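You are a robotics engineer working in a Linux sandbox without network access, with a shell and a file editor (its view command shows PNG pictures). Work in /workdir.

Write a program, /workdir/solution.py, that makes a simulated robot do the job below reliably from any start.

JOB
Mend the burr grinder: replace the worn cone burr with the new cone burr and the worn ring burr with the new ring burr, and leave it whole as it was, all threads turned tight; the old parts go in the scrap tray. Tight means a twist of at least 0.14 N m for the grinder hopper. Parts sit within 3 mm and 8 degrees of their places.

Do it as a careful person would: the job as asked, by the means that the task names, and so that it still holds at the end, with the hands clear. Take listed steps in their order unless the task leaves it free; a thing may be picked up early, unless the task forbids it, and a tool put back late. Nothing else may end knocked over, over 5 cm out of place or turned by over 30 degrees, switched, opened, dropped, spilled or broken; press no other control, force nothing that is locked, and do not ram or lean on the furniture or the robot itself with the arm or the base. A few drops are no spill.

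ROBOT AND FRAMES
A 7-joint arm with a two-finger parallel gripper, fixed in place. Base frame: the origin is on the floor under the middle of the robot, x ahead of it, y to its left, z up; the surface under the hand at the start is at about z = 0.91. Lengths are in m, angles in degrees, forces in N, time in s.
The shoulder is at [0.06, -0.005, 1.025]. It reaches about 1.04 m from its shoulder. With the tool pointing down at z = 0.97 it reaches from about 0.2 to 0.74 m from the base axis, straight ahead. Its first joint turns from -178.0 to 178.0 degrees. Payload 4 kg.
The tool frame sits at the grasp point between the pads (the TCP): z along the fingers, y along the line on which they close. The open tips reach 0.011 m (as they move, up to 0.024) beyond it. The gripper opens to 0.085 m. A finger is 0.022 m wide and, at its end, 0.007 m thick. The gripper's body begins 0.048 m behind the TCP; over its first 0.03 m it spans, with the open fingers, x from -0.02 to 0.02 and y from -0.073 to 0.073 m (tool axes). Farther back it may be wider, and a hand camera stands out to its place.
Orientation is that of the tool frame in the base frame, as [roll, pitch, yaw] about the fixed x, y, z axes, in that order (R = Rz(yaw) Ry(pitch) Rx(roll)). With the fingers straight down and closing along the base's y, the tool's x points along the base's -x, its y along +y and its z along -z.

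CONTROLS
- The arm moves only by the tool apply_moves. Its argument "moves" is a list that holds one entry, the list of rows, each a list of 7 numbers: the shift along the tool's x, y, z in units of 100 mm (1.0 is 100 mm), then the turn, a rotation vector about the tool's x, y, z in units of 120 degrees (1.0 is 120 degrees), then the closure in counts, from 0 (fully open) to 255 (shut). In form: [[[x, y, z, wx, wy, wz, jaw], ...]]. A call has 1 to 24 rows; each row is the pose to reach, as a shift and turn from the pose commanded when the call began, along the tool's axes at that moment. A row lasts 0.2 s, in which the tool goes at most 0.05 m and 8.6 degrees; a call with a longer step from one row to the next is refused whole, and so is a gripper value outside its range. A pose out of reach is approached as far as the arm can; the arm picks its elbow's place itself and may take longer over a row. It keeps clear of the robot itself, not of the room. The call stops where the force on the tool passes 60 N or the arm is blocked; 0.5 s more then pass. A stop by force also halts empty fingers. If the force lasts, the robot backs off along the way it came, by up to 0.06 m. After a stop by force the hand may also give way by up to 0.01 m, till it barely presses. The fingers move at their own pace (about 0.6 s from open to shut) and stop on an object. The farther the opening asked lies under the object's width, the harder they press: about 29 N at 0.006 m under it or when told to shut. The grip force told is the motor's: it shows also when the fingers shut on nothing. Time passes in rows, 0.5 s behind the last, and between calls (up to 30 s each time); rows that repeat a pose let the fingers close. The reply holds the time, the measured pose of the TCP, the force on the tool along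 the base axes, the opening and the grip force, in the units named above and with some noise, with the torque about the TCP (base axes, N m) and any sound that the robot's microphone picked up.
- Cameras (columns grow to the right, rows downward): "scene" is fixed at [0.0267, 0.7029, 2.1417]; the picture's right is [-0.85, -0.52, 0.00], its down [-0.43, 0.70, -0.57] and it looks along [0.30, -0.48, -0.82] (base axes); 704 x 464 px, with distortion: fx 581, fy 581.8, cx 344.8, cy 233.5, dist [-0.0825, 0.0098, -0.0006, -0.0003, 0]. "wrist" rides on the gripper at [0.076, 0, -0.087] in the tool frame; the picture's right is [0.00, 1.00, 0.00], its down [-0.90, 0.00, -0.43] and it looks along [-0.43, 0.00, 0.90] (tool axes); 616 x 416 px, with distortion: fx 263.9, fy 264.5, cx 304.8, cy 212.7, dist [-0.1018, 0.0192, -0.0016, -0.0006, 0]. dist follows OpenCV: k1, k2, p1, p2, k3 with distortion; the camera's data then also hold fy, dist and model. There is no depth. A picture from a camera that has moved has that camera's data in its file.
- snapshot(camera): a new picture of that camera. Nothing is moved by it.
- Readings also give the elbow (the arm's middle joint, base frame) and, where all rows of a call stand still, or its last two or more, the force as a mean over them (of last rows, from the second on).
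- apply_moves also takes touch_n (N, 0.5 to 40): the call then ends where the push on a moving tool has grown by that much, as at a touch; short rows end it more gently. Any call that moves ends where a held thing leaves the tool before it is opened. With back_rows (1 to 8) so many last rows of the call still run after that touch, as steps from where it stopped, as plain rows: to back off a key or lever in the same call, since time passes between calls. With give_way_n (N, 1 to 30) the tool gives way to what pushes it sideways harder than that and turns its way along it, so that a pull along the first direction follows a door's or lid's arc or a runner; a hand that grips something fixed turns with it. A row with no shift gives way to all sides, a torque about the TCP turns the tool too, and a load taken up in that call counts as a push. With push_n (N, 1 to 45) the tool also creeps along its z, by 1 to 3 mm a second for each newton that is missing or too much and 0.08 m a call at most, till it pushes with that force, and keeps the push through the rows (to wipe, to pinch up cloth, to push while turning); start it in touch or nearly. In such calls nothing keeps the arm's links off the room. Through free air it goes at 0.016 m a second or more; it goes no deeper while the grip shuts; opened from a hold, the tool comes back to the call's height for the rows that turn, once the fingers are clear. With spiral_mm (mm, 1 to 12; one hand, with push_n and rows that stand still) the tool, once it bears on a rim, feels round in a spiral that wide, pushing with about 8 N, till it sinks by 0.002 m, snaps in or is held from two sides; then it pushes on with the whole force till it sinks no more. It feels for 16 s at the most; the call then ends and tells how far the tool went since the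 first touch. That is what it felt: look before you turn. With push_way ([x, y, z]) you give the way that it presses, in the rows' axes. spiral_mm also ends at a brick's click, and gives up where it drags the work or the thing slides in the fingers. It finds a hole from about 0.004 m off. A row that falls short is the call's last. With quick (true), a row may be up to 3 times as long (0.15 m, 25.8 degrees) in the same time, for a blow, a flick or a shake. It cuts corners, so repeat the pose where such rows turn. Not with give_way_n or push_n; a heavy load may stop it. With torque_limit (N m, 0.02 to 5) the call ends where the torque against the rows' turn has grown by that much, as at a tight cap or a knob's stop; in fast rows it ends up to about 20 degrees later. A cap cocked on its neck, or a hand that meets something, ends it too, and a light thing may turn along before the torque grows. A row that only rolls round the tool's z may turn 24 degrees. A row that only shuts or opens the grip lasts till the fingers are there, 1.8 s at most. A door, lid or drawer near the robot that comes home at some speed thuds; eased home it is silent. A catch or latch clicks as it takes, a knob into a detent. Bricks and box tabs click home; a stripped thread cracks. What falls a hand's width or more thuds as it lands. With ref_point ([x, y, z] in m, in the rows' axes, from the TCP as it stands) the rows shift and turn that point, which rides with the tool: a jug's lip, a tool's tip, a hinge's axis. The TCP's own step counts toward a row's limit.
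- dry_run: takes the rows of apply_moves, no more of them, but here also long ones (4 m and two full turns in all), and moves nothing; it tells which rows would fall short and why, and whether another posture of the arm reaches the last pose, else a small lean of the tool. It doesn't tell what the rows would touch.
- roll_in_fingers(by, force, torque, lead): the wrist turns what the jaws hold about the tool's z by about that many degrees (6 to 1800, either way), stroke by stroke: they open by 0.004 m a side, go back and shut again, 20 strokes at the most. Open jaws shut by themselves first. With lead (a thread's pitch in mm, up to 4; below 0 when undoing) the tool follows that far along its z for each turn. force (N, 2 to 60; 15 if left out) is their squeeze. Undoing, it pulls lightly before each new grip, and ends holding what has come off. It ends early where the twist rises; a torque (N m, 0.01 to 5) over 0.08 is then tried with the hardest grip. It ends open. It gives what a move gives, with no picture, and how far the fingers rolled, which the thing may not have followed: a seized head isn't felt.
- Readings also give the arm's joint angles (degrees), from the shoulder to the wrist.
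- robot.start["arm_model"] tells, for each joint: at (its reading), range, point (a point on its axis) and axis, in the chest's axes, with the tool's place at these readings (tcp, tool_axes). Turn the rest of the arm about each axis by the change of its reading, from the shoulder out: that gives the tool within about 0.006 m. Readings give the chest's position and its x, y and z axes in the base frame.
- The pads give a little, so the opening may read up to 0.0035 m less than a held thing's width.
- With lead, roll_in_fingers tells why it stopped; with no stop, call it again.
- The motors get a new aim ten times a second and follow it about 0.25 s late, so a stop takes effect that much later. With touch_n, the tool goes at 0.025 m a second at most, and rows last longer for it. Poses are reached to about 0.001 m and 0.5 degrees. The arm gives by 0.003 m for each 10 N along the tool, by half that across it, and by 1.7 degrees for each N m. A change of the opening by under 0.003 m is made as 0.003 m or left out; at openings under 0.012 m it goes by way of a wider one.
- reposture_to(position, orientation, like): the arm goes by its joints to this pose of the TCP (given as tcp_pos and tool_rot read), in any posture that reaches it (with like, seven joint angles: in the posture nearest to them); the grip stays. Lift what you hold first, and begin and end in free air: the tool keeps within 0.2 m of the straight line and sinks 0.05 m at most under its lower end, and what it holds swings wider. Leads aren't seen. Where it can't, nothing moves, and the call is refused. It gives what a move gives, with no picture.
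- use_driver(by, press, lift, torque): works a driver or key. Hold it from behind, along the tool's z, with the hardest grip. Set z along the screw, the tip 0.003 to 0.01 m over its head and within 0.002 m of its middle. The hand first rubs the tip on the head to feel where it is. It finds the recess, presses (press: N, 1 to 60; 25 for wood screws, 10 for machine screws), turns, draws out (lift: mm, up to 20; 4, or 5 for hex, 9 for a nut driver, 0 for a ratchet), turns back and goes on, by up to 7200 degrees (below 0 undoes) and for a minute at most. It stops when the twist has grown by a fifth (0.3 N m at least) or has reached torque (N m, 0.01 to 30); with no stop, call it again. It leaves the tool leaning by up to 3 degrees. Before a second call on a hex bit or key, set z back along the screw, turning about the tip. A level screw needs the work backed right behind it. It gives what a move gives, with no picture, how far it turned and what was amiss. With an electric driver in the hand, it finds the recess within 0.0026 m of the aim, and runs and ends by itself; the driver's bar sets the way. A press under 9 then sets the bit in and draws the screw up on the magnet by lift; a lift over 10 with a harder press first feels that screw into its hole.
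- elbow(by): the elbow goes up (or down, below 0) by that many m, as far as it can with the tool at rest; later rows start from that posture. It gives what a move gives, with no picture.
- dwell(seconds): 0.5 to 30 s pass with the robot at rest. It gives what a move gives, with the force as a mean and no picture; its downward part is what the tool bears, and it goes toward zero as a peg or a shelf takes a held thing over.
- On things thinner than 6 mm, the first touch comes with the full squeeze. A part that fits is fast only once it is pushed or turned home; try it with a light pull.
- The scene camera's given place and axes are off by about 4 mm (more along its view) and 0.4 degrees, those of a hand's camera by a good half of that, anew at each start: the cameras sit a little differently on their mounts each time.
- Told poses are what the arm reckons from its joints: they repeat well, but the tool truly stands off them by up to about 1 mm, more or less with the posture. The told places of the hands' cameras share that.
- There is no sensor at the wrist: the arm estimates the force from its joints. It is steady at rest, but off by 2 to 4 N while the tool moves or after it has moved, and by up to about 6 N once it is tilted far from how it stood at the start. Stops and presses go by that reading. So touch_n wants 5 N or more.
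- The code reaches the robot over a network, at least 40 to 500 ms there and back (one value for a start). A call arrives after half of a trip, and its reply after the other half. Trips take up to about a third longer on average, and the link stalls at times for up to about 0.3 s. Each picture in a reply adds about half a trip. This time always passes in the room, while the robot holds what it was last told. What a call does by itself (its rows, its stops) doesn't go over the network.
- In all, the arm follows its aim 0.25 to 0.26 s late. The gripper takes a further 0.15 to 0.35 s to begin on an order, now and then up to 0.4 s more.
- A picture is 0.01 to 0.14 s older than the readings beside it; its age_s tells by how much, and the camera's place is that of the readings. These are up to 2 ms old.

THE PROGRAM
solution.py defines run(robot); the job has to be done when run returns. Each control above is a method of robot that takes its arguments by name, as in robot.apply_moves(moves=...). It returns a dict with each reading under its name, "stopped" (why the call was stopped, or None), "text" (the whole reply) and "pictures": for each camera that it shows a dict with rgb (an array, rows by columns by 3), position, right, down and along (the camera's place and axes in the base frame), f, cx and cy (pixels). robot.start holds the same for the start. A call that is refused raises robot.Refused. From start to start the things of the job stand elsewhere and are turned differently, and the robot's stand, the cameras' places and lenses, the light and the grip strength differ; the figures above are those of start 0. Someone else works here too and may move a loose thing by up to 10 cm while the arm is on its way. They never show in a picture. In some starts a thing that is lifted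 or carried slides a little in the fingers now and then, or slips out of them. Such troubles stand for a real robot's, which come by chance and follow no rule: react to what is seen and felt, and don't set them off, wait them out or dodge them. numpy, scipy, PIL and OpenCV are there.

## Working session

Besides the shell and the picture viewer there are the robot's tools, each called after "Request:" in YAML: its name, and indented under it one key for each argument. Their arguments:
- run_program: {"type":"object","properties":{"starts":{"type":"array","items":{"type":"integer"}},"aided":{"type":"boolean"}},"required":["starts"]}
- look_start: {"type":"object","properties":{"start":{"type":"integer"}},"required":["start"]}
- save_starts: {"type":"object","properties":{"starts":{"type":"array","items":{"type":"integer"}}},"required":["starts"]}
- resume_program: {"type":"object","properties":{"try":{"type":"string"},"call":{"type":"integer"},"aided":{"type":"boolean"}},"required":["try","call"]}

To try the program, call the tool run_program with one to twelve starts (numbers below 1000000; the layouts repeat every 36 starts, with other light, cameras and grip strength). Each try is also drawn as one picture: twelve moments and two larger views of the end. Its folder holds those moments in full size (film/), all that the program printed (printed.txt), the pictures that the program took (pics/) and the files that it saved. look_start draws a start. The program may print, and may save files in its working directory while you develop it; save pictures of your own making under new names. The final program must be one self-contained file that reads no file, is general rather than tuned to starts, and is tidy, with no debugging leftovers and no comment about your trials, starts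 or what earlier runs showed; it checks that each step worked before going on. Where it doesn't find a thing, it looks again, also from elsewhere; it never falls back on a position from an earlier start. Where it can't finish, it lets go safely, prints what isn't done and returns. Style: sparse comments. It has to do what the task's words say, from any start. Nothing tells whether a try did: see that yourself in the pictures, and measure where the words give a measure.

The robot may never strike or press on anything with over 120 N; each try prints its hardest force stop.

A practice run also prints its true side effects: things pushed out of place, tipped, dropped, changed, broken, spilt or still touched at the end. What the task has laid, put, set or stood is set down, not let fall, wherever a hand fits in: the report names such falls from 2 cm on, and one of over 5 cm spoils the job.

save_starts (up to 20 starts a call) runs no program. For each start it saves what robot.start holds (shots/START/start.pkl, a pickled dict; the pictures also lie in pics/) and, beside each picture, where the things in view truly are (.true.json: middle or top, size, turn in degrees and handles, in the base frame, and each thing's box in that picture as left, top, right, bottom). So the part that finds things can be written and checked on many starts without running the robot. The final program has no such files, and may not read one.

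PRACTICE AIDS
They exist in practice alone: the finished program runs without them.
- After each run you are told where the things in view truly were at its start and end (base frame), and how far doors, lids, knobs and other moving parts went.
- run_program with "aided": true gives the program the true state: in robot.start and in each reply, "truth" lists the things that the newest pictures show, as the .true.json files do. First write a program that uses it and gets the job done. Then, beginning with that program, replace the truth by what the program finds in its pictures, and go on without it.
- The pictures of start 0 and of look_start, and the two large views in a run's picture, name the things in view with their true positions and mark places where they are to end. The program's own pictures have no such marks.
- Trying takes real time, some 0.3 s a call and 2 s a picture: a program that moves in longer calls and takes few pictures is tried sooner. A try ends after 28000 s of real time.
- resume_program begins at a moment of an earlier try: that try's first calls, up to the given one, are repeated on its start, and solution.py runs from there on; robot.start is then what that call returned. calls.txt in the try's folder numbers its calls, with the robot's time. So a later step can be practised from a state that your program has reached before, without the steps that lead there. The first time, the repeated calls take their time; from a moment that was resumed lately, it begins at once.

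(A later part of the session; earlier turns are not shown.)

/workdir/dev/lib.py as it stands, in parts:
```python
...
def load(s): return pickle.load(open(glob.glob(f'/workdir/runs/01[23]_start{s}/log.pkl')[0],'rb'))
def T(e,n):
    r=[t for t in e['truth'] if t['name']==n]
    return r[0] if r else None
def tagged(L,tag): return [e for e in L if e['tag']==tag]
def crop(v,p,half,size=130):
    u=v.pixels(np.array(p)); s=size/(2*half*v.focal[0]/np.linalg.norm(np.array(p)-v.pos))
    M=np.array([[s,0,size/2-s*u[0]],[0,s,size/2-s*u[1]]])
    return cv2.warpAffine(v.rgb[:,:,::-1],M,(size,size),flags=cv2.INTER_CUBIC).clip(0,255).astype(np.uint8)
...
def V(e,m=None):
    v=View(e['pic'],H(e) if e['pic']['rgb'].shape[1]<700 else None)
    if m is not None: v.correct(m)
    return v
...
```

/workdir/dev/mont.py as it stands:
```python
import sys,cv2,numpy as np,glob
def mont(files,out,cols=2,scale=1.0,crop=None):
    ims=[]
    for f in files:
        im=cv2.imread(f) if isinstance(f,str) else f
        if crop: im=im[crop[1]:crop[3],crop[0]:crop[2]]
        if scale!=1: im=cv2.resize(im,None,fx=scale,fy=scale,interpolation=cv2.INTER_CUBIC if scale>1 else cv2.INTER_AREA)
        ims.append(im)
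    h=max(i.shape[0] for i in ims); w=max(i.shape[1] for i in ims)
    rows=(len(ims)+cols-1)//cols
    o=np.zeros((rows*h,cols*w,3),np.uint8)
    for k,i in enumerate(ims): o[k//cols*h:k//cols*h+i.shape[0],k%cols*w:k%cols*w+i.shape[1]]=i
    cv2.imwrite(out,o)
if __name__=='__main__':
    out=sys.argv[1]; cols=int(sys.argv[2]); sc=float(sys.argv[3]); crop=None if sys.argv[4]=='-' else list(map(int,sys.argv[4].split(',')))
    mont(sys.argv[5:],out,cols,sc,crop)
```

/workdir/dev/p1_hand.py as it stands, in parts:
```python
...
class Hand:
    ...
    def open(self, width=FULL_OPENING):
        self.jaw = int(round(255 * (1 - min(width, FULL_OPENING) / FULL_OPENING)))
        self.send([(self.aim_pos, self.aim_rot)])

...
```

```bash
cd /workdir && cat dev/p4_scan.py dev/lib.py
```

```text
# ---------------------------------------------------------------- finding loose parts

@dataclass(eq=False)
class Shape:
    """A part as a solid of revolution, and how it is held when upright."""
    profile: tuple
    top: np.ndarray
    grip_height: float
    grip_width: float
    lying_tilt: float = 90.0

    @property
    def height(self):
        return self.profile[-1][0]

    @property
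    def radius(self):
        return self.profile[0][1]

    def resting(self, xy, axis, level):
        """The pose in which the part's middle is over xy and it just touches the level."""
        side = np.hypot(axis[0], axis[1])
        lowest = min((z - self.height / 2) * axis[2] - r * side for z, r in self.profile)
        return Pose(self, at(xy, level - lowest), axis, level)


CONE = Shape(((0, 0.012), (0.008, 0.012), (0.024, 0.0073), (0.044, 0.007)), CONE_TOP, 0.050, 0.014, 97.0)
RING = Shape(((0, 0.022), (0.026, 0.022)), RING_RIM, 0.034, 0.044)
HOPPER = Shape(((0, 0.0295), (0.078, 0.0295)), HOPPER_RIM, 0.052, 0.059)


def tipped(tilt, toward):
    return at(unit(toward) * np.sin(np.radians(tilt)), np.cos(np.radians(tilt)))


@dataclass
class Pose:
    shape: Shape
    middle: np.ndarray
    axis: np.ndarray
    level: float
    score: float = 0.0

    @property
    def tilt(self):
        return float(np.degrees(np.arccos(np.clip(self.axis[2], -1, 1))))

    @property
    def foot(self):
        return self.middle - self.axis * self.shape.height / 2

    @property
    def rot(self):
        return spin(at(unit(heading(self.axis) + 90), 0) * np.radians(self.tilt))

    def hoops(self):
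        around = np.array([at(unit(a), 0) for a in range(0, 360, 20)])
        return self.foot + np.array([around * r + UP * z for z, r in self.shape.profile]) @ self.rot.T


def grown(mask, radius):
    return cv2.distanceTransform(np.uint8(~mask), cv2.DIST_L2, 5) <= radius


def opened(mask, radius):
    return grown(~grown(~mask, radius), radius)


def is_blue(log):
    return log[..., 2] - log[..., 0] > 0.55


def is_red(log):
    return (log[..., 0] - log[..., 1] > 0.40) & (log[..., 1] - log[..., 2] < 0.10)


class Evidence:
    """For each view, laid on one level: +1 where something is in the way, -1 where nothing is."""

    def __init__(self, views, grid, maps):
        self.views, self.grid, self.maps = views, grid, maps
        self.sifted = {}

    def level(self, xy):
        return self.grid.z

    def maps_for(self, shape):
        """The maps without what is too bulky or too long to be this part."""
        if shape not in self.sifted:
            step = self.grid.step
            widest, longest = (1.3 * shape.radius + 0.008) / step, (1.6 * (shape.height + shape.radius) + 0.02) / step
            self.sifted[shape] = []
            for evidence in self.maps:
                solid = blur(np.where(evidence == 0, 1, evidence), 0.0025 / step) > 0
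                bulky = grown(opened(solid, widest), 0.45 * widest)
                _, labels, boxes, _ = cv2.connectedComponentsWithStats(np.uint8(solid & ~bulky))
                bulky |= solid & (np.hypot(boxes[:, 2], boxes[:, 3]) > 1.2 * longest)[labels]
                self.sifted[shape].append(np.where(bulky & (evidence > 0), 0, evidence))
        return self.sifted[shape]

    def match(self, pose, reach=0.0):
        """The shift of the pose, within reach, at which its silhouettes fit best, and how well."""
        grid, hoops = self.grid, pose.hoops()
        slack, rim = int(reach / grid.step), 0.009 / grid.step
        total, count = 0.0, 0.0
        for view, evidence in zip(self.views, self.maps_for(pose.shape)):
            cells = grid.cells(view.onto(hoops, grid.z))
            corner = np.floor(cells.min((0, 1)) - rim)
            size = np.minimum(np.ceil(cells.max((0, 1)) + rim - corner), 300).astype(int)
            cells = np.int32((cells - corner) * 16)
            inside = np.zeros(size[::-1], np.uint8)
            for pair in zip(cells, cells[1:]):
                cv2.fillConvexPoly(inside, cv2.convexHull(np.vstack(pair)), 255, cv2.LINE_AA, 4)
            away = cv2.distanceTransform(np.uint8(inside < 128), cv2.DIST_L2, 3)
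            shell = (away > rim * 0.35) & (away <= rim)
            if pose.shape is RING and abs(pose.axis[2]) > 0.8:
                cv2.fillConvexPoly(inside, np.int32(0.7 * cells.mean(0) + 0.3 * cells.mean((0, 1))), 0, cv2.LINE_AA, 4)
            template = np.float32(inside / max(inside.sum(), 1) - shell / max(shell.sum(), 1)) / 2
            window = cv2.warpAffine(evidence, np.c_[np.eye(2), slack - corner], tuple(size + 2 * slack))
            total = total + cv2.matchTemplate(window, template, cv2.TM_CCORR)
            count += view.sees(pose.middle)
        _, best, _, cell = cv2.minMaxLoc(total / max(count, 2.0))
        return (np.array(cell) - slack) * grid.step * 0.9, best

    def fit(self, shape, xy, reach=0.016):
        """The pose of this shape near xy that explains the views best."""
        def place(xy, axis):
            return shape.resting(xy, axis, self.level(xy))

        def settle(xy, axis, reach):
            shift, _ = self.match(place(xy, axis), reach)
            pose = place(xy + shift, axis)
            pose.score = self.match(pose)[1]
            return pose

        def refine(pose):
            def moved(x):
                return place(x[:2], spin(pose.rot @ at(x[2:], 0)) @ pose.axis)

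            def score(x):
                p = moved(x)
                return self.match(p)[1] + 0.6 * sharpness(self.views, shape.top, p.foot, p.rot) * max(p.axis[2], 0.3)
            x, _ = climb(score, [*pose.middle[:2], 0, 0], np.array([0.0015, 0.0015, 0.08, 0.08]))
            best = moved(x)
            best.score = self.match(best)[1]
            return best

        standing = settle(xy, UP, reach)
        lying = max((settle(xy, tipped(shape.lying_tilt, a), reach) for a in range(0, 360, 20)), key=lambda p: p.score)
        return standing, lying, refine

    def spots(self, shape, count=6):
        """The middles of the blobs that could be this part."""
        grid = self.grid
        level = grid.points + UP * 0.012
        mean = np.mean([sample(m, grid.cells(v.onto(level, grid.z))) for v, m in zip(self.views, self.maps_for(shape))], 0)
        blobs = blur(np.maximum(blur(mean, 0.002 / grid.step), 0), 0.8 * shape.radius / grid.step)
        return [grid.xy[cell] for cell in peaks(blobs, int(shape.radius / grid.step), count) if blobs[cell] > 0.05]


class CounterScan(Evidence):
    """Views from one spot agree where they see the speckled counter itself."""

    def __init__(self, views, half=0.28):
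        grid = Grid(np.mean([v.pos for v in views], 0), half, 0.00125)
        mm = 0.001 / grid.step
        details, logs, usable = zip(*(grid.texture(v) for v in views))
        unlike = np.full((len(views),) + grid.xy.shape[:2], np.nan, np.float32)
        for i, j in combinations(range(len(views)), 2):
            a, b, both = details[i], details[j], usable[i] & usable[j]
            gap, grain = blur((a - b) ** 2, 1.6), blur(a * a + b * b, 1.6)
            matching = both & (gap < 0.3 * grain)
            if matching.any():
                gap = np.where(both, (gap + 1e-4) / (np.minimum(grain, 2 * np.median(grain[matching])) + 1e-4), np.nan)
                unlike[i], unlike[j] = np.fmin(unlike[i], gap), np.fmin(unlike[j], gap)
        maps, pads, stones = [], [], []
        for gap, log in zip(unlike, logs):
            stone = opened(blur(np.minimum(np.nan_to_num(gap, nan=1), 1), 2) < 0.45, 6 * mm)
            tint = blur(log, 0.8) - np.median(log[stone] if stone.any() else log.reshape(-1, 3), 0)
            pad, tray = is_blue(tint), is_red(tint)
            pad &= grown(opened(pad, 8 * mm), 25 * mm)
            tray &= grown(opened(tray, 8 * mm), 12 * mm)
            glare = opened((tint.mean(2) > 0.45) | (log.min(2) > np.log(245)), 12 * mm)
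            evidence = np.nan_to_num(np.clip((gap - 0.45) / 0.2, -1, 1))
            evidence[(evidence > 0) & grown(glare, 10 * mm)] = 0
            evidence[grown(pad, 1.3 * mm) | tray] = -1
            maps.append(evidence)
            pads.append(pad)
            stones.append(stone & ~grown(pad | tray, 3 * mm))
        super().__init__(views, grid, maps)
        self.pad = opened(np.any(pads, 0), 5 * mm)
        self.bare = np.any(stones, 0)

    def level(self, xy):
        return COUNTER + 0.004 * (self.pad_share(xy, 0.016) > 0.5)

    def pad_share(self, xy, radius):
        around = xy + np.array([unit(a) for a in range(0, 360, 15)]) * radius
        return sample(np.uint8(self.pad), self.grid.cells(around)).mean()
import pickle,glob,sys,time
sys.path.insert(0,'/workdir/dev')
from mont import mont
for _f in sorted(glob.glob('/workdir/dev/p[0-9]_*.py')): exec(compile(open(_f).read(),_f,'exec'))
STARTS=[1,2,5,6,7,8,9,10,20,23,35]
def load(s): return pickle.load(open(glob.glob(f'/workdir/runs/01[23]_start{s}/log.pkl')[0],'rb'))
def T(e,n):
    r=[t for t in e['truth'] if t['name']==n]
    return r[0] if r else None
def tagged(L,tag): return [e for e in L if e['tag']==tag]
def crop(v,p,half,size=130):
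    u=v.pixels(np.array(p)); s=size/(2*half*v.focal[0]/np.linalg.norm(np.array(p)-v.pos))
    M=np.array([[s,0,size/2-s*u[0]],[0,s,size/2-s*u[1]]])
    return cv2.warpAffine(v.rgb[:,:,::-1],M,(size,size),flags=cv2.INTER_CUBIC).clip(0,255).astype(np.uint8)
class H:
    def __init__(s,e): s.pos,s.rot,s.width=e['tcp'],e['rot'],e['width']
def V(e,m=None):
    v=View(e['pic'],H(e) if e['pic']['rgb'].shape[1]<700 else None)
    if m is not None: v.correct(m)
    return v
import json
def shot(s):
    d=pickle.load(open(f'/workdir/shots/{s}/start.pkl','rb'))
    t=[t for f in glob.glob(f'/workdir/shots/{s}/**/*.true.json',recursive=True) for t in (lambda j: j if isinstance(j,list) else j.get('things',[]))(json.load(open(f)))]
    return d,{x['name']:x for x in t}
np.set_printoptions(precision=2,suppress=True,linewidth=200)
```

```bash
cd /workdir && cat dev/old_aided_solution.py
```

```text
"""Replace both burrs of the grinder, using the hand camera and touch."""
from itertools import combinations, product

import cv2
import numpy as np
from scipy.optimize import least_squares, minimize
from scipy.spatial.transform import Rotation

UP = np.array([0.0, 0.0, 1.0])
COUNTER = 0.910
DECK = COUNTER + 0.150
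TRAVEL = DECK + 0.110

SHOULDER = np.array([0.06, 0.0, 1.025])
UPPER_ARM, FOREARM, WRIST = 0.4208, 0.3143, 0.3095
FULL_OPENING = 0.0851


class Failure(Exception):
    pass


def unit(degrees):
    a = np.radians(degrees)
    return np.array([np.cos(a), np.sin(a)])


def heading(v):
    return float(np.degrees(np.arctan2(v[1], v[0])))


def wrap(angle, period=360.0):
    return (angle + period / 2) % period - period / 2


def at(xy, z):
    return np.array([xy[0], xy[1], z])


def spin(rotvec):
    return Rotation.from_rotvec(rotvec).as_matrix()


def rotvec(matrix):
    return Rotation.from_matrix(matrix).as_rotvec()


def axes(yaw):
    """Columns: the direction yaw and the direction to its left."""
    return np.column_stack([unit(yaw), unit(yaw + 90)])


# ---------------------------------------------------------------- the arm

def bearing(p):
    return heading(np.asarray(p)[:2] - SHOULDER[:2])


def needed_lean(p):
    """Least outward lean of the tool (radians) with which the arm reaches p."""
    lean = np.radians(np.arange(0, 60, 0.25))
    out = np.linalg.norm(p[:2] - SHOULDER[:2]) - WRIST * np.sin(lean)
    up = p[2] + WRIST * np.cos(lean) - SHOULDER[2]
    span = np.hypot(out, up)
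    bend = np.arccos(np.clip((FOREARM**2 + span**2 - UPPER_ARM**2) / (2 * FOREARM * span), -1, 1))
    fits = (span < UPPER_ARM + FOREARM - 0.008) & (np.arctan2(up, out) - bend - lean < np.radians(25))
    return lean[np.argmax(fits)] if fits.any() else lean[-1]


def tool_axes(p, yaw):
    """Fingers down, as far as the reach allows; the hand camera looks toward yaw."""
    lean = spin(at(unit(bearing(p) - 90), 0) * needed_lean(p))
    return lean @ spin(UP * np.radians(yaw)) @ np.diag([-1.0, 1.0, -1.0])


def wrist_yaw(yaw, p):
    """The equivalent of yaw that lies within the last joint's range at p."""
    return bearing(p) + float(np.clip((yaw - bearing(p)) % 360, 8, 352))


class Hand:
    """Moves the tool, and keeps track of the commanded pose that rows start from."""

    def __init__(self, robot):
        self.robot = robot
        self.now = robot.start
        self.jaw = 0
        self.resync()

    @property
    def pos(self):
        return np.array(self.now["tcp_pos"], float)

    @property
    def rot(self):
        return Rotation.from_euler("xyz", self.now["tool_rot"], degrees=True).as_matrix()

    @property
    def width(self):
        return self.now["grip_width"]

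    @property
    def yaw(self):
        r = self.aim_rot
        seen = heading([r[1, 1] - r[0, 0], -r[0, 1] - r[1, 0]])
        guess = self.now["joint angles"][6] + 180 + bearing(self.pos)
        return guess + wrap(seen - guess)

    def resync(self):
        self.aim_pos, self.aim_rot, self.trust = self.pos, self.rot, 0

    def send(self, poses, **options):
        rows = [[*map(float, self.aim_rot.T @ (p - self.aim_pos) * 10),
                 *map(float, np.degrees(rotvec(self.aim_rot.T @ r)) / 120), self.jaw] for p, r in poses]
        self.now = self.robot.apply_moves(moves=[rows], **options)
        if self.now["stopped"]:
            self.aim_pos, self.aim_rot = min(poses, key=lambda pose: np.linalg.norm(pose[0] - self.pos)
                                             + 0.1 * np.linalg.norm(rotvec(pose[1].T @ self.rot)))
            self.aim_pos = at(self.aim_pos, self.pos[2])
        else:
            self.aim_pos, self.aim_rot = poses[-1]
        shift, turn = self.pos - self.aim_pos, rotvec(self.rot @ self.aim_rot.T)
        if np.linalg.norm(shift) > 0.002 or np.linalg.norm(turn) > 0.02 or "push_n" in options:
            self.resync()
        elif not options:
            # Readings scatter about the commanded pose, so their running mean recovers it.
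            self.trust = min(self.trust + 1, 6)
            self.aim_pos = self.aim_pos + shift / (self.trust + 1)
            self.aim_rot = spin(turn / (self.trust + 1)) @ self.aim_rot
        return self.now["stopped"]

    def go(self, p, yaw=None, step=0.035, turn=8.0, **options):
        """Straight move; returns why it stopped early, if it did."""
        p = np.asarray(p, float)
        p0, yaw0 = self.aim_pos, self.yaw
        yaw = wrist_yaw(yaw0 if yaw is None else yaw, p)
        slack = rotvec(self.aim_rot @ tool_axes(p0, yaw0).T)
        count = int(max(np.linalg.norm(p - p0) / step, abs(yaw - yaw0) / turn)) + 1
        while True:
            poses = [(p0 + s * (p - p0), spin(slack * (1 - s)) @ tool_axes(p0 + s * (p - p0), yaw0 + s * (yaw - yaw0)))
                     for s in np.linspace(0, 1, count + 1)]
            if all(np.linalg.norm(rotvec(a[1].T @ b[1])) < np.radians(8.1) for a, b in zip(poses, poses[1:])):
                break
            count += 1 + count // 8
        for part in np.array_split(np.arange(1, count + 1), (count + 20) // 21):
            stopped = self.send([poses[k] for k in part], **options)
            if stopped:
                return stopped
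        return None

    def rise(self, z, step=0.035):
        return self.go(at(self.aim_pos, z), step=step)

    def feel_down(self, z, force=6):
        """Lowers toward z; tells whether something was met."""
        return bool(self.go(at(self.aim_pos, z), step=0.002, touch_n=force))

    def open(self, width=FULL_OPENING):
        self.jaw = int(round(255 * (1 - min(width, FULL_OPENING) / FULL_OPENING)))
        self.send([(self.aim_pos, self.aim_rot)])

    def shut(self):
        self.open(0.0)
        return self.width

    def press(self, force, rows=3, turn=0.0, **options):
        steps = np.linspace(0, 1, rows + 1)[1:]
        return self.send([(self.aim_pos, spin(UP * np.radians(turn * s)) @ self.aim_rot) for s in steps],
                         push_n=force, **options)

    def roll(self, **arguments):
        self.now = self.robot.roll_in_fingers(**arguments)
        self.resync()
        self.jaw = 255 if self.now["finger_force"] > 5 else int(round(255 * (1 - min(self.width / FULL_OPENING, 1))))
        return self.now["stopped"] or ""


import pickle
class Aid:
    def __init__(s, robot):
        s.robot = robot; s.h = Hand(robot); s.t = {}; s.log = []; s.upd(robot.start)
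        s.log.append(dict(tag='start', pic=robot.start['pictures']['scene'], truth=robot.start['truth'], tcp=s.h.pos, rot=s.h.rot, width=s.h.width))
        send = s.h.send
        def wrapped(poses, **o):
            r = send(poses, **o)
            if r and 'changed by as much' not in r: print('!! STOP', s.h.now['clock'], r, s.h.now['tcp_pos'], s.h.width)
            for k in s.h.now:
                if 'sound' in k or 'hear' in k: print('!! SOUND', k, s.h.now[k])
            return r
        s.h.send = wrapped
    def upd(s, r):
        for t in r['truth']:
            if 'centre' in t and 'size' in t:
                o = s.t.get(t['name'])
                if o and np.linalg.norm(np.subtract(o['centre'], t['centre'])) > 0.004 and t['name'] != getattr(s, 'held', None):
                    print('!! MOVED', r.get('clock'), t['name'], o['centre'], o['yaw'], '->', t['centre'], t['yaw'], t['tilt'])
                s.t[t['name']] = t
    def snap(s, tag, cam='wrist'):
        r = s.robot.snapshot(camera=cam); s.upd(r)
        s.log.append(dict(tag=tag, pic=r['pictures'][cam], truth=list(s.t.values()), tcp=s.h.pos, rot=s.h.rot, width=s.h.width))
        if getattr(s, 'held', None):
            t = s.t[s.held]
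            print(tag, s.h.now['clock'], 'inhand', np.round(s.h.rot.T @ (np.array(t['centre']) - s.h.pos) * 1000, 1), 'yaw', round(wrap(t['yaw'] - s.h.yaw), 1), 'tilt', t['tilt'], 'w', s.h.width)
    def xy(s, n): return np.array(s.t[n]['centre'][:2])
    def G(s, f, l): return s.ax + axes(s.gyaw) @ [f, l]
    def around(s, xy, z, tag, rels=(45, 135, 225, 315)):
        rels = list(rels)
        if s.h.yaw - bearing(s.h.pos) > 180: rels = rels[::-1]
        for r in rels:
            s.h.go(at(xy, z), bearing(xy) + r); s.snap(tag)
    def best_yaw(s, xy):
        l = axes(s.gyaw).T @ (xy - s.ax)
        away = l - np.clip(l, [-0.09, -0.06], [0.07, 0.06])
        if l[0] > 0.0: away = away / np.linalg.norm(away) + [-1, 0]
        want = heading(axes(s.gyaw) @ away) + 180
        rel = np.clip((want - bearing(xy)) % 360, 20, 340)
        return bearing(xy) + rel
    def free_spot(s, skip=None):
        best = None
        for f, l in product(np.arange(-0.2, 0.05, 0.01), np.arange(-0.25, 0.3, 0.01)):
            p = s.G(f, l)
            if not 0.24 < np.linalg.norm(p - SHOULDER[:2]) < 0.6: continue
            d = [np.linalg.norm(np.array([f, l]) - np.clip([f, l], [-0.09, -0.06], [0.07, 0.06])) - 0.04]
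            for n, r in (('new cone burr', .03), ('new ring burr', .04), ('scrap tray', .08), ('spares pad', .07), ('grinder hopper', .05)):
                if n != skip and n in s.t: d.append(np.linalg.norm(p - s.xy(n)) - r)
            if best is None or min(d) > best[0]: best = (min(d), p)
        return best[1]
    def to_tray(s, name, side, grip):
        h = s.h
        h.rise(TRAVEL, 0.02); s.snap('held ' + name)
        h.go(at(s.xy('scrap tray'), TRAVEL), s.best_yaw(s.xy('scrap tray'))); s.snap('tray ' + name)
        p = s.xy('scrap tray') + side * 0.03 * unit(s.t['scrap tray']['yaw'])
        h.go(at(p, 1.05)); s.snap('tray low ' + name)
        h.go(at(p, 0.914 + grip + 0.008)); h.feel_down(0.914 + grip - 0.005); w = h.width; h.open(w + 0.014); s.held = None; s.t.pop(name)
        h.rise(1.05); h.open(); s.snap('tray after'); h.rise(TRAVEL)
    def pick(s, name, grip, opening, yaw=None):
        h = s.h
        h.go(at(s.xy(name), TRAVEL)); s.around(s.xy(name), 1.105, 'local ' + name)
        for k in range(3):
            p = s.xy(name); y = s.best_yaw(p) if yaw is None else yaw
            h.go(at(p, 1.105), y); h.open(opening)
            h.go(at(p, 1.01), y); s.snap('near ' + name)
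            if np.linalg.norm(p - s.xy(name)) < 0.002: break
            h.rise(1.105)
        h.go(at(p, s.t[name]['foot_top_z'][0] + grip + (0.003 if s.t[name]['tilt'] > 2 else 0)), step=0.015); s.snap('at ' + name)
        h.shut(); s.held = name; s.snap('gripped ' + name)
    def restand(s, name, grip, opening):
        h = s.h; p = s.free_spot(name)
        h.rise(TRAVEL); s.snap('held ' + name); h.go(at(p, TRAVEL), s.best_yaw(p)); h.go(at(p, COUNTER + grip + 0.015)); s.snap('held ' + name); h.feel_down(COUNTER + grip - 0.005)
        h.open(opening); s.snap('stood ' + name); s.held = None; h.rise(1.105); h.open(); s.snap('x'); h.rise(TRAVEL)
    def insert(s, name, grip, yaw, high):
        h = s.h
        h.rise(TRAVEL, 0.02); s.snap('held ' + name)
        h.go(at(s.ax, TRAVEL), yaw); s.snap('held ' + name)
        h.go(at(s.ax, DECK + grip + high)); s.snap('over ' + name)
        t = s.t[name]; off = np.array(t['centre'][:2]) - h.pos[:2]
        h.go(at(s.ax - off, DECK + grip + high - 0.002))
        h.feel_down(DECK + grip - 0.004); print('touch', name, round((h.pos[2] - DECK - grip) * 1000, 1)); s.snap('touch ' + name)
    def run(s):
        h = s.h
        s.ax = s.xy('grinder hopper'); s.gyaw = s.t['burr grinder']['yaw'] + 90
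        h.rise(TRAVEL + 0.01)
        s.around(h.aim_pos[:2], TRAVEL + 0.01, 'first'); s.snap('scene', 'scene')
        s.around(s.G(-0.08, -0.16), TRAVEL, 'survey', (60, 180, 300))
        s.around(s.G(-0.10, 0.19), TRAVEL, 'survey')
        s.around(s.G(0.03, 0.17), TRAVEL, 'survey', (60, 300))
        s.around(s.ax, TRAVEL, 'hopper')
        s.ax = s.xy('grinder hopper')
        h.go(at(s.ax, DECK + 0.05), bearing(s.ax) + 100)
        for k in range(3):
            r = h.roll(by=-720, lead=-4, force=25); print('undo', r, h.now['fingers rolled'], h.width, h.now['clock'])
            if 'come off' in r: break
        s.held = 'grinder hopper'; s.snap('held hopper')
        h.rise(TRAVEL, 0.015); s.snap('held hopper'); grip = h.pos[2] - s.t[s.held]['foot_top_z'][0]
        p = s.free_spot(s.held); h.go(at(p, TRAVEL), s.best_yaw(p)); s.snap('held hopper'); h.go(at(p, COUNTER + grip + 0.012)); s.snap('held hopper'); h.feel_down(COUNTER + grip - 0.01); s.snap('set hopper')
        h.open(); s.held = None; h.rise(TRAVEL)
        h.go(at(s.ax, TRAVEL)); s.around(s.ax, DECK + 0.06, 'worn')
        s.ax = s.xy('worn ring burr')
        h.go(at(s.ax, DECK + 0.06), s.gyaw + 270); s.snap('worn'); h.open(0.064); h.rise(DECK + 0.034); h.shut(); s.held = 'worn ring burr'; s.snap('gripped worn ring')
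        s.to_tray('worn ring burr', 1, 0.034)
        h.go(at(s.ax, TRAVEL), s.gyaw + 90); h.open(0.04); h.rise(DECK + 0.049); s.snap('at worn cone'); h.shut(); s.held = 'worn cone burr'; s.snap('gripped worn cone')
        s.to_tray('worn cone burr', -1, 0.049)
        h.go(at(s.ax, TRAVEL), s.gyaw + 90); h.rise(DECK + 0.06); s.snap('bare')
        h.rise(TRAVEL)
        n = 'new cone burr'; s.pick(n, 0.049, 0.05)
        if s.t[n]['tilt'] > 2: s.restand(n, 0.049, 0.05); s.pick(n, 0.049, 0.05)
        s.insert(n, 0.049, bearing(s.ax) + 200, 0.026)
        for k in range(12):
            if h.pos[2] < DECK + 0.049 + 0.011: break
            h.press(5, turn=-6)
        h.press(8, rows=10); print('cone', k, round((h.pos[2] - DECK - 0.049) * 1000, 1)); s.snap('seated cone')
        h.open(0.035); s.held = None; h.rise(DECK + 0.07); h.open(); s.snap('after cone'); print(s.t[n]); h.rise(TRAVEL)
        n = 'new ring burr'; s.pick(n, 0.034, 0.07)
        if s.t[n]['tilt'] > 1: s.restand(n, 0.034, 0.07); s.pick(n, 0.034, 0.07)
        y = h.yaw + s.gyaw + 90 - s.t[n]['yaw']
        y = min((y, y + 180), key=lambda v: abs((v - bearing(s.ax)) % 360 - 180))
        s.insert(n, 0.034, y, 0.018)
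        if h.pos[2] > DECK + 0.034 + 0.005:
            r = h.press(8, spiral_mm=3); print('spiral', h.now['text'].split('\n')[-2:], round((h.pos[2] - DECK - 0.034) * 1000, 1)); s.snap('spiral')
        h.open(0.06); s.held = None; h.rise(DECK + 0.07); h.open(); s.snap('after ring'); print(s.t[n]); h.rise(TRAVEL)
        n = 'grinder hopper'; s.pick(n, 0.052, 0.085)
        s.insert(n, 0.052, bearing(s.ax) + 270, 0.03)
        s.held = None; s.t.pop(n)
        for k in range(3):
            r = h.roll(by=720, lead=4, torque=0.3, force=25); print('do', r, h.now['fingers rolled'], h.pos[2], h.now['clock'])
            if r: break
        h.open(); h.rise(TRAVEL); s.snap('end'); print(s.t[n], s.t['burr grinder'])

def run(robot):
    a = Aid(robot)
    try: a.run()
    finally: pickle.dump(a.log, open('log.pkl', 'wb'))
```

View /workdir/start0/pics/000_scene.png

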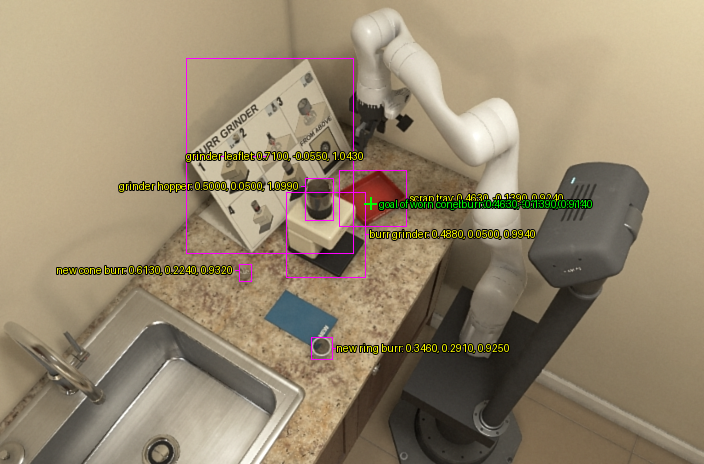

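```bash
cd /workdir && ls v | head -80; ls runs/013_start9 runs/013_start9/film; head -c 2500 summ.txt; cat dev/t3.py dev/t4.py dev/mont.py; cat runs/013_start13/printed.txt | head -40; head -60 runs/013_start13/calls.txt | cut -c1-220
```

```text
a.png
b.png
rest.png
sc0.png
sc1.png
sc2.png
sc3.png
sc4.png
sc5.png
runs/013_start9:
calls.txt
film
film.png
log.pkl
pics
printed.txt
solution.py

runs/013_start9/film:
00_0s.png
01_21s.png
02_31s.png
03_53s.png
04_70s.png
05_133s.png
06_149s.png
07_177s.png
08_210s.png
09_248s.png
10_283s.png
11_330s.png
0 [0.4762, -0.1445, 1.1291] [-180.0, 0.0, 180.0] [0.03 0.7  2.14] 581.0 (464, 704, 3) 263.9 (416, 616, 3)
     new cone burr [0.613, 0.224, 0.932] [0.024, 0.028, 0.044] 148.0 0 [0.91, 0.954]
     new ring burr [0.346, 0.291, 0.925] [0.051, 0.044, 0.026] -118.0 7 [0.91, 0.941]
     grinder hopper [0.5, 0.05, 1.099] [0.059, 0.059, 0.078] -90.0 0 [1.06, 1.138]
     scrap tray [0.463, -0.139, 0.924] [0.14, 0.12, 0.028] -113.0 0 [0.91, 0.938]
     burr grinder [0.488, 0.05, 0.994] [0.124, 0.155, 0.168] -90.0 0 [0.91, 1.078]
     grinder leaflet [0.71, -0.055, 1.043] [0.42, 0.193, 0.265] -96.0 0 [0.91, 1.175]
1 [0.4982, 0.0174, 1.1296] [-180.0, 0.1, -180.0] [0.05 0.51 1.73] 513.6 (464, 704, 3) 263.9 (416, 616, 3)
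     new cone burr [0.333, 0.17, 0.934] [0.024, 0.028, 0.044] -159.0 12 [0.909, 0.96]
     new ring burr [0.482, 0.133, 0.926] [0.051, 0.044, 0.026] 124.0 8 [0.91, 0.943]
     grinder hopper [0.45, 0.0, 1.099] [0.059, 0.059, 0.078] -90.0 0 [1.06, 1.138]
     worn cone burr [0.45, 0.0, 1.082] [0.024, 0.028, 0.044] -90.0 0 [1.06, 1.104]
     worn ring burr [0.45, 0.0, 1.073] [0.051, 0.044, 0.026] -90.0 0 [1.06, 1.086]
     burr grinder [0.438, 0.0, 0.994] [0.124, 0.155, 0.168] -90.0 0 [0.91, 1.078]
     grinder leaflet [0.645, -0.062, 1.043] [0.42, 0.193, 0.265] -85.0 0 [0.91, 1.175]
     spares pad [0.425, 0.187, 0.912] [0.09, 0.15, 0.004] -106.0 0 [0.91, 0.914]
     scrap tray [0.376, -0.171, 0.924] [0.14, 0.12, 0.028] -100.0 0 [0.91, 0.938]
2 [0.4924, -0.0807, 1.1291] [-180.0, 0.0, 180.0] [-0.08  0.71  1.69] 487.7 (464, 704, 3) 263.9 (416, 616, 3)
     new cone burr [0.472, 0.378, 0.932] [0.024, 0.028, 0.044] -70.0 0 [0.91, 0.954]
     new ring burr [0.26, 0.302, 0.923] [0.051, 0.044, 0.026] -85.0 0 [0.91, 0.936]
     grinder hopper [0.45, 0.1, 1.099] [0.059, 0.059, 0.078] -90.0 0 [1.06, 1.138]
     burr grinder [0.438, 0.1, 0.994] [0.124, 0.155, 0.168] -90.0 0 [0.91, 1.078]
     scrap tray [0.398, -0.137, 0.924] [0.14, 0.12, 0.028] -115.0 0 [0.91, 0.938]
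     grinder leaflet [0.659, 0.122, 1.043] [0.42, 0.193, 0.265] -87.0 0 [0.91, 1.175]
3 [0.4853, -0.1131, 1.1297] [180.0, 0.1, 179.9] [0.19 0.72 1.79] 483.2 (464, 704, 3) 263.9 (416, 616, 3)
     new cone burr [0.387, 0.207, 0.932] [0.024, 0.028, 0.044] 44.0 0 [0.91, 0.954]
     new ring burr [0.499, 0.385, 0.923] [0.051, 0.044, 0.026] -135.0 0 [0.91, 0.936]
     grinder hopper [0.55, 0.1, 1.099] [0.059, 0.059, 0.078] -90.0 0 [1.06, 1.138]
     scrap tray [0.506, -0.104, 0.924] [0.14, 0.12, 0.028] -76exec(open('dev/lib.py').read())
ims=[]
for s in STARTS:
    L=load(s); es=tagged(L,'survey')[3:7]; vs=[V(e) for e in es]; calibrate(vs)
    t0=time.time(); S=CounterScan(vs); out=[]
    for sh,n in ((CONE,'new cone burr'),(RING,'new ring burr')):
        o=[]
        for xy in S.spots(sh):
            a,b,_=S.fit(sh,xy); p,sp=fit_level(vs,sh.top,a.foot,0.005)
            o.append((np.linalg.norm(xy-T(es[0],n)['centre'][:2])<0.025,a.score,b.score,sp))
        f=lambda x:'%2.0f/%2.0f e%2.0f'%tuple(np.array(x[1:])*100)
        out.append(n[4:8]+' '+' '.join(f(x) for x in o if x[0])+'  vs '+', '.join(f(x) for x in sorted([x for x in o if not x[0]],key=lambda x:-max(x[1:3]))[:2]))
    print(s,'%.1fs'%(time.time()-t0),' | '.join(out))
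    if s in (1,6,7,23):
        ims+=[cv2.applyColorMap(np.uint8((m+1)*127),cv2.COLORMAP_BONE) for m in (S.maps[1],S.maps_for(CONE)[1],S.maps_for(RING)[1])]+[cv2.cvtColor(np.uint8(S.bare*255+S.pad*100),cv2.COLOR_GRAY2BGR)]
mont(ims,'v/a.png',4,0.7)
exec(open('dev/lib.py').read())
for sh,n in ((CONE,'new cone burr'),(RING,'new ring burr'),(HOPPER,'grinder hopper')):
  for s in STARTS:
    L=load(s); E=tagged(L,'local '+n)
    if sh is HOPPER and s>6: continue
    for k in range(0,len(E),4):
        es=E[k:k+4]; vs=[V(e) for e in es]; calibrate(vs); t=T(es[-1],n)
        t0=time.time(); S=CounterScan(vs,0.2); c=np.array(t['centre'])
        xy=min(S.spots(sh),key=lambda p:np.linalg.norm(p-c[:2]))
        a,b,ref=S.fit(sh,xy); o=''
        for p in (a,b):
            r=ref(p); o+=' | %2.0f>%2.0f e%2.0f tilt%3.0f'%(p.score*100,r.score*100,100*sharpness(vs,sh.top,r.foot,r.rot),r.tilt)+str(np.round((r.middle-c)*1000,1))
        print(n[4:8],s,'tilt',t['tilt'],'pad%.1f'%S.pad_share(a.foot[:2],sh.radius+.004),o)
import sys,cv2,numpy as np,glob
def mont(files,out,cols=2,scale=1.0,crop=None):
    ims=[]
    for f in files:
        im=cv2.imread(f) if isinstance(f,str) else f
        if crop: im=im[crop[1]:crop[3],crop[0]:crop[2]]
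        if scale!=1: im=cv2.resize(im,None,fx=scale,fy=scale,interpolation=cv2.INTER_CUBIC if scale>1 else cv2.INTER_AREA)
        ims.append(im)
    h=max(i.shape[0] for i in ims); w=max(i.shape[1] for i in ims)
    rows=(len(ims)+cols-1)//cols
    o=np.zeros((rows*h,cols*w,3),np.uint8)
    for k,i in enumerate(ims): o[k//cols*h:k//cols*h+i.shape[0],k%cols*w:k%cols*w+i.shape[1]]=i
    cv2.imwrite(out,o)
if __name__=='__main__':
    out=sys.argv[1]; cols=int(sys.argv[2]); sc=float(sys.argv[3]); crop=None if sys.argv[4]=='-' else list(map(int,sys.argv[4].split(',')))
    mont(sys.argv[5:],out,cols,sc,crop)
undo it turns too hard, or the strokes slip, at about 1.07 N m -630.0 0.072 132.2
undo it turns too hard, or the strokes slip, at about 1.17 N m -242.0 0.0741 180.0
undo it turns too hard, or the strokes slip, at about 1.17 N m -23.0 0.0728 192.9
held hopper 192.9 inhand [ 3.3  0.4 17.9] yaw -62.8 tilt 0 w 0.0728
held hopper 194.4 inhand [ 3.3 -0.  65.1] yaw -62.9 tilt 0 w 0.0728
held hopper 199.3 inhand [-262.   -21.4   66. ] yaw 103.9 tilt 0 w 0.0728
held hopper 200.9 inhand [-261.4  -20.6  -78.8] yaw 104.0 tilt 0 w 0.0728
set hopper 203.8 inhand [-261.6  -20.  -100.7] yaw 104.0 tilt 0 w 0.0728
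gripped worn ring 227.5 inhand [-1.6  0.6 33.2] yaw -0.0 tilt 0 w 0.0676
!! STOP 228.7 stopped in row 4: the held thing left the tool; the commanded pose is now the measured one [0.4996, 0.0003, 1.1445] 0.058
held worn ring burr 228.7 inhand [-0.6  0.6 71.5] yaw -0.0 tilt 0 w 0.058
Traceback (most recent call last):
  File "solution.py", line 311, in run
    try: a.run()
         ~~~~~^^
  File "solution.py", line 280, in run
    s.to_tray('worn ring burr', 1, 0.034)
    ~~~~~~~~~^^^^^^^^^^^^^^^^^^^^^^^^^^^^
  File "solution.py", line 231, in to_tray
    h.go(at(s.xy('scrap tray'), TRAVEL), s.best_yaw(s.xy('scrap tray'))); s.snap('tray ' + name)
    ~~~~^^^^^^^^^^^^^^^^^^^^^^^^^^^^^^^^^^^^^^^^^^^^^^^^^^^^^^^^^^^^^^^^
  File "solution.py", line 146, in go
    stopped = self.send([poses[k] for k in part], **options)
  File "solution.py", line 185, in wrapped
    r = send(poses, **o)
  File "solution.py", line 115, in send
    self.now = self.robot.apply_moves(moves=[rows], **options)
               ~~~~~~~~~~~~~~~~~~~~~~^^^^^^^^^^^^^^^^^^^^^^^^^
Refused: row 1 steps farther than a row can; nothing moved
1 1.0 s apply_moves
2 2.5 s apply_moves
3 2.6 s snapshot
4 5.6 s apply_moves
5 5.7 s snapshot
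6 8.8 s apply_moves
7 8.9 s snapshot
8 11.9 s apply_moves
9 11.9 s snapshot
10 12.0 s snapshot
11 14.6 s apply_moves
12 14.7 s snapshot
13 18.3 s apply_moves
14 18.3 s snapshot
15 22.0 s apply_moves
16 22.1 s snapshot
17 25.6 s apply_moves
18 25.7 s snapshot
19 28.7 s apply_moves
20 28.8 s snapshot
21 31.9 s apply_moves
22 32.0 s snapshot
23 35.0 s apply_moves
24 35.0 s snapshot
25 37.4 s apply_moves
26 37.5 s snapshot
27 41.3 s apply_moves
28 44.8 s apply_moves
29 44.9 s snapshot
30 46.7 s apply_moves
31 46.7 s snapshot
32 49.7 s apply_moves
33 49.8 s snapshot
34 53.0 s apply_moves
35 53.0 s snapshot
36 56.0 s apply_moves
37 56.1 s snapshot
38 58.1 s apply_moves
39 132.2 s roll_in_fingers
40 180.0 s roll_in_fingers
41 192.9 s roll_in_fingers
42 193.0 s snapshot
43 194.4 s apply_moves
44 194.4 s snapshot
45 199.3 s apply_moves
46 199.3 s snapshot
47 200.9 s apply_moves
48 201.0 s snapshot
49 203.8 s apply_moves
50 203.9 s snapshot
51 205.1 s apply_moves
52 207.4 s apply_moves
53 210.3 s apply_moves
54 212.1 s apply_moves
55 212.1 s snapshot
56 215.1 s apply_moves
57 215.2 s snapshot
58 218.2 s apply_moves
59 218.3 s snapshot
60 221.3 s apply_moves
```

```bash
cd /workdir && cat > /tmp/a.py <<'E'
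exec(open('dev/lib.py').read())
L=load(5)
from collections import Counter
print([(e['tag']) for e in L])
ims=[np.ascontiguousarray(e['pic']['rgb'][:,:,::-1]) for e in tagged(L,'survey')]
mont(ims,'v/a.png',3,0.8)
E
python /tmp/a.py
```

```text
['start', 'first', 'first', 'first', 'first', 'scene', 'survey', 'survey', 'survey', 'survey', 'survey', 'survey', 'survey', 'survey', 'survey', 'hopper', 'hopper', 'hopper', 'hopper', 'held hopper', 'held hopper', 'held hopper', 'held hopper', 'set hopper', 'worn', 'worn', 'worn', 'worn', 'worn', 'gripped worn ring', 'held worn ring burr', 'tray worn ring burr', 'tray low worn ring burr', 'tray after', 'at worn cone', 'gripped worn cone', 'held worn cone burr', 'tray worn cone burr', 'tray low worn cone burr', 'tray after', 'bare', 'local new cone burr', 'local new cone burr', 'local new cone burr', 'local new cone burr', 'near new cone burr', 'at new cone burr', 'gripped new cone burr', 'held new cone burr', 'held new cone burr', 'over new cone burr', 'touch new cone burr', 'seated cone', 'after cone', 'local new ring burr', 'local new ring burr', 'local new ring burr', 'local new ring burr', 'near new ring burr', 'at new ring burr', 'gripped new ring burr', 'held new ring burr', 'held new ring burr', 'over new ring burr', 'touch new ring burr', 'after ring', 'local grinder hopper', 'local grinder hopper', 'local grinder hopper', 'local grinder hopper', 'near grinder hopper', 'at grinder hopper', 'gripped grinder hopper', 'held grinder hopper', 'held grinder hopper', 'over grinder hopper', 'touch grinder hopper', 'end']
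```

View /workdir/v/a.png

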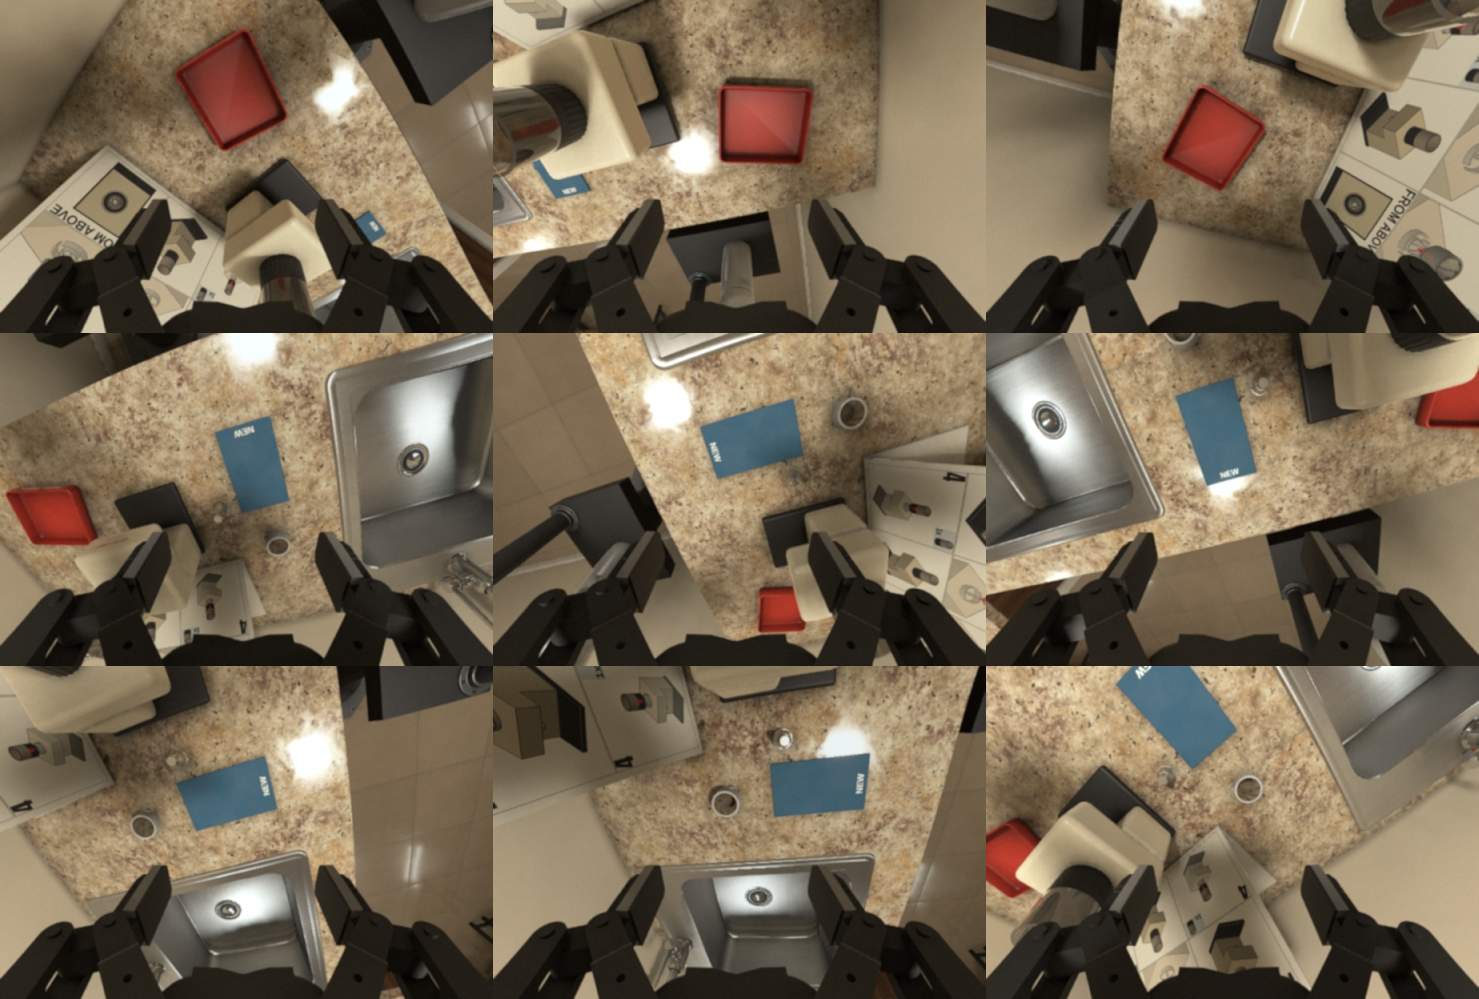

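```bash
cd /workdir && grep -h "MOVED\|STOP" runs/01[23]_*/printed.txt | cut -c1-170; cat > /tmp/a.py <<'E'
exec(open('dev/lib.py').read())
ims=[]
for s in (6,2,9,20):
    L=load(s); ax=np.array(T(L[0],'grinder hopper')['centre']); ax[2]=1.07
    for tag in ('worn','bare','after cone','after ring','touch new ring burr','end'):
        e=tagged(L,tag)[-1]; ims.append(crop(V(e),ax,0.085,240))
mont(ims,'v/a.png',6,1)
E
python /tmp/a.py
```

```text
!! STOP 228.7 stopped in row 4: the held thing left the tool; the commanded pose is now the measured one [0.4996, 0.0003, 1.1445] 0.058
!! STOP 199.2 stopped in row 6: the held thing left the tool; the commanded pose is now the measured one [0.4094, -0.0862, 1.17] 0.0
!! STOP 241.2 stopped in row 4: the held thing left the tool; the commanded pose is now the measured one [0.4714, 0.3778, 1.0261] 0.0
!! STOP 310.2 stopped in row 3: it sank and bears again, or is held from two sides; the commanded pose is now the measured one [0.4506, 0.0978, 1.1033] 0.0431
!! MOVED None new ring burr [0.449, 0.098, 1.078] 88.0 -> [0.45, 0.1, 1.073] 89.0 0
!! STOP 340.1 stopped in row 6: the held thing left the tool; the commanded pose is now the measured one [0.6395, -0.1495, 1.061] 0.0
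!! MOVED None new cone burr [0.389, -0.389, 1.088] -85.0 -> [0.389, -0.389, 1.082] -79.0 0
!! STOP 177.1 stopped in row 4: the held thing left the tool; the commanded pose is now the measured one [0.3187, 0.4611, 1.1696] 0.0
!! MOVED None new cone burr [0.317, 0.461, 1.107] -28.0 -> [0.284, 0.445, 1.075] -65.0 114
!! MOVED None worn cone burr [0.343, 0.469, 1.08] -66.0 -> [0.341, 0.478, 1.079] -62.0 89
!! MOVED None new ring burr [0.321, 0.461, 1.096] 131.0 -> [0.322, 0.459, 1.091] 133.0 32
!! MOVED None new cone burr [0.284, 0.443, 1.075] -59.0 -> [0.282, 0.452, 1.074] -91.0 112
!! MOVED None new ring burr [0.322, 0.459, 1.091] 132.0 -> [0.361, 0.457, 1.085] 65.0 93
!! MOVED None new ring burr [0.469, 0.334, 0.923] -35.0 -> [0.491, 0.383, 0.923] -33.0 0
!! MOVED None new ring burr [0.45, 0.102, 1.126] -90.0 -> [0.506, 0.265, 0.923] 161.0 0
!! MOVED None grinder leaflet [0.649, 0.155, 1.043] -86.0 -> [0.656, 0.155, 1.043] -87.0 0
!! MOVED None new cone burr [0.634, -0.205, 0.932] -27.0 -> [0.687, -0.212, 0.932] -25.0 0
!! STOP 221.5 stopped in row 8: the held thing left the tool; the commanded pose is now the measured one [0.4684, -0.2814, 1.099] 0.0
!! STOP 282.6 stopped in row 3: it sank and bears again, or is held from two sides; the commanded pose is now the measured one [0.2811, -0.352, 1.0995] 0.0432
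!! MOVED None new ring burr [0.282, -0.352, 1.078] 44.0 -> [0.283, -0.354, 1.073] 45.0 0
!! STOP 311.2 stopped in row 5: the held thing left the tool; the commanded pose is now the measured one [-0.0353, -0.3888, 1.0379] 0.0064
```

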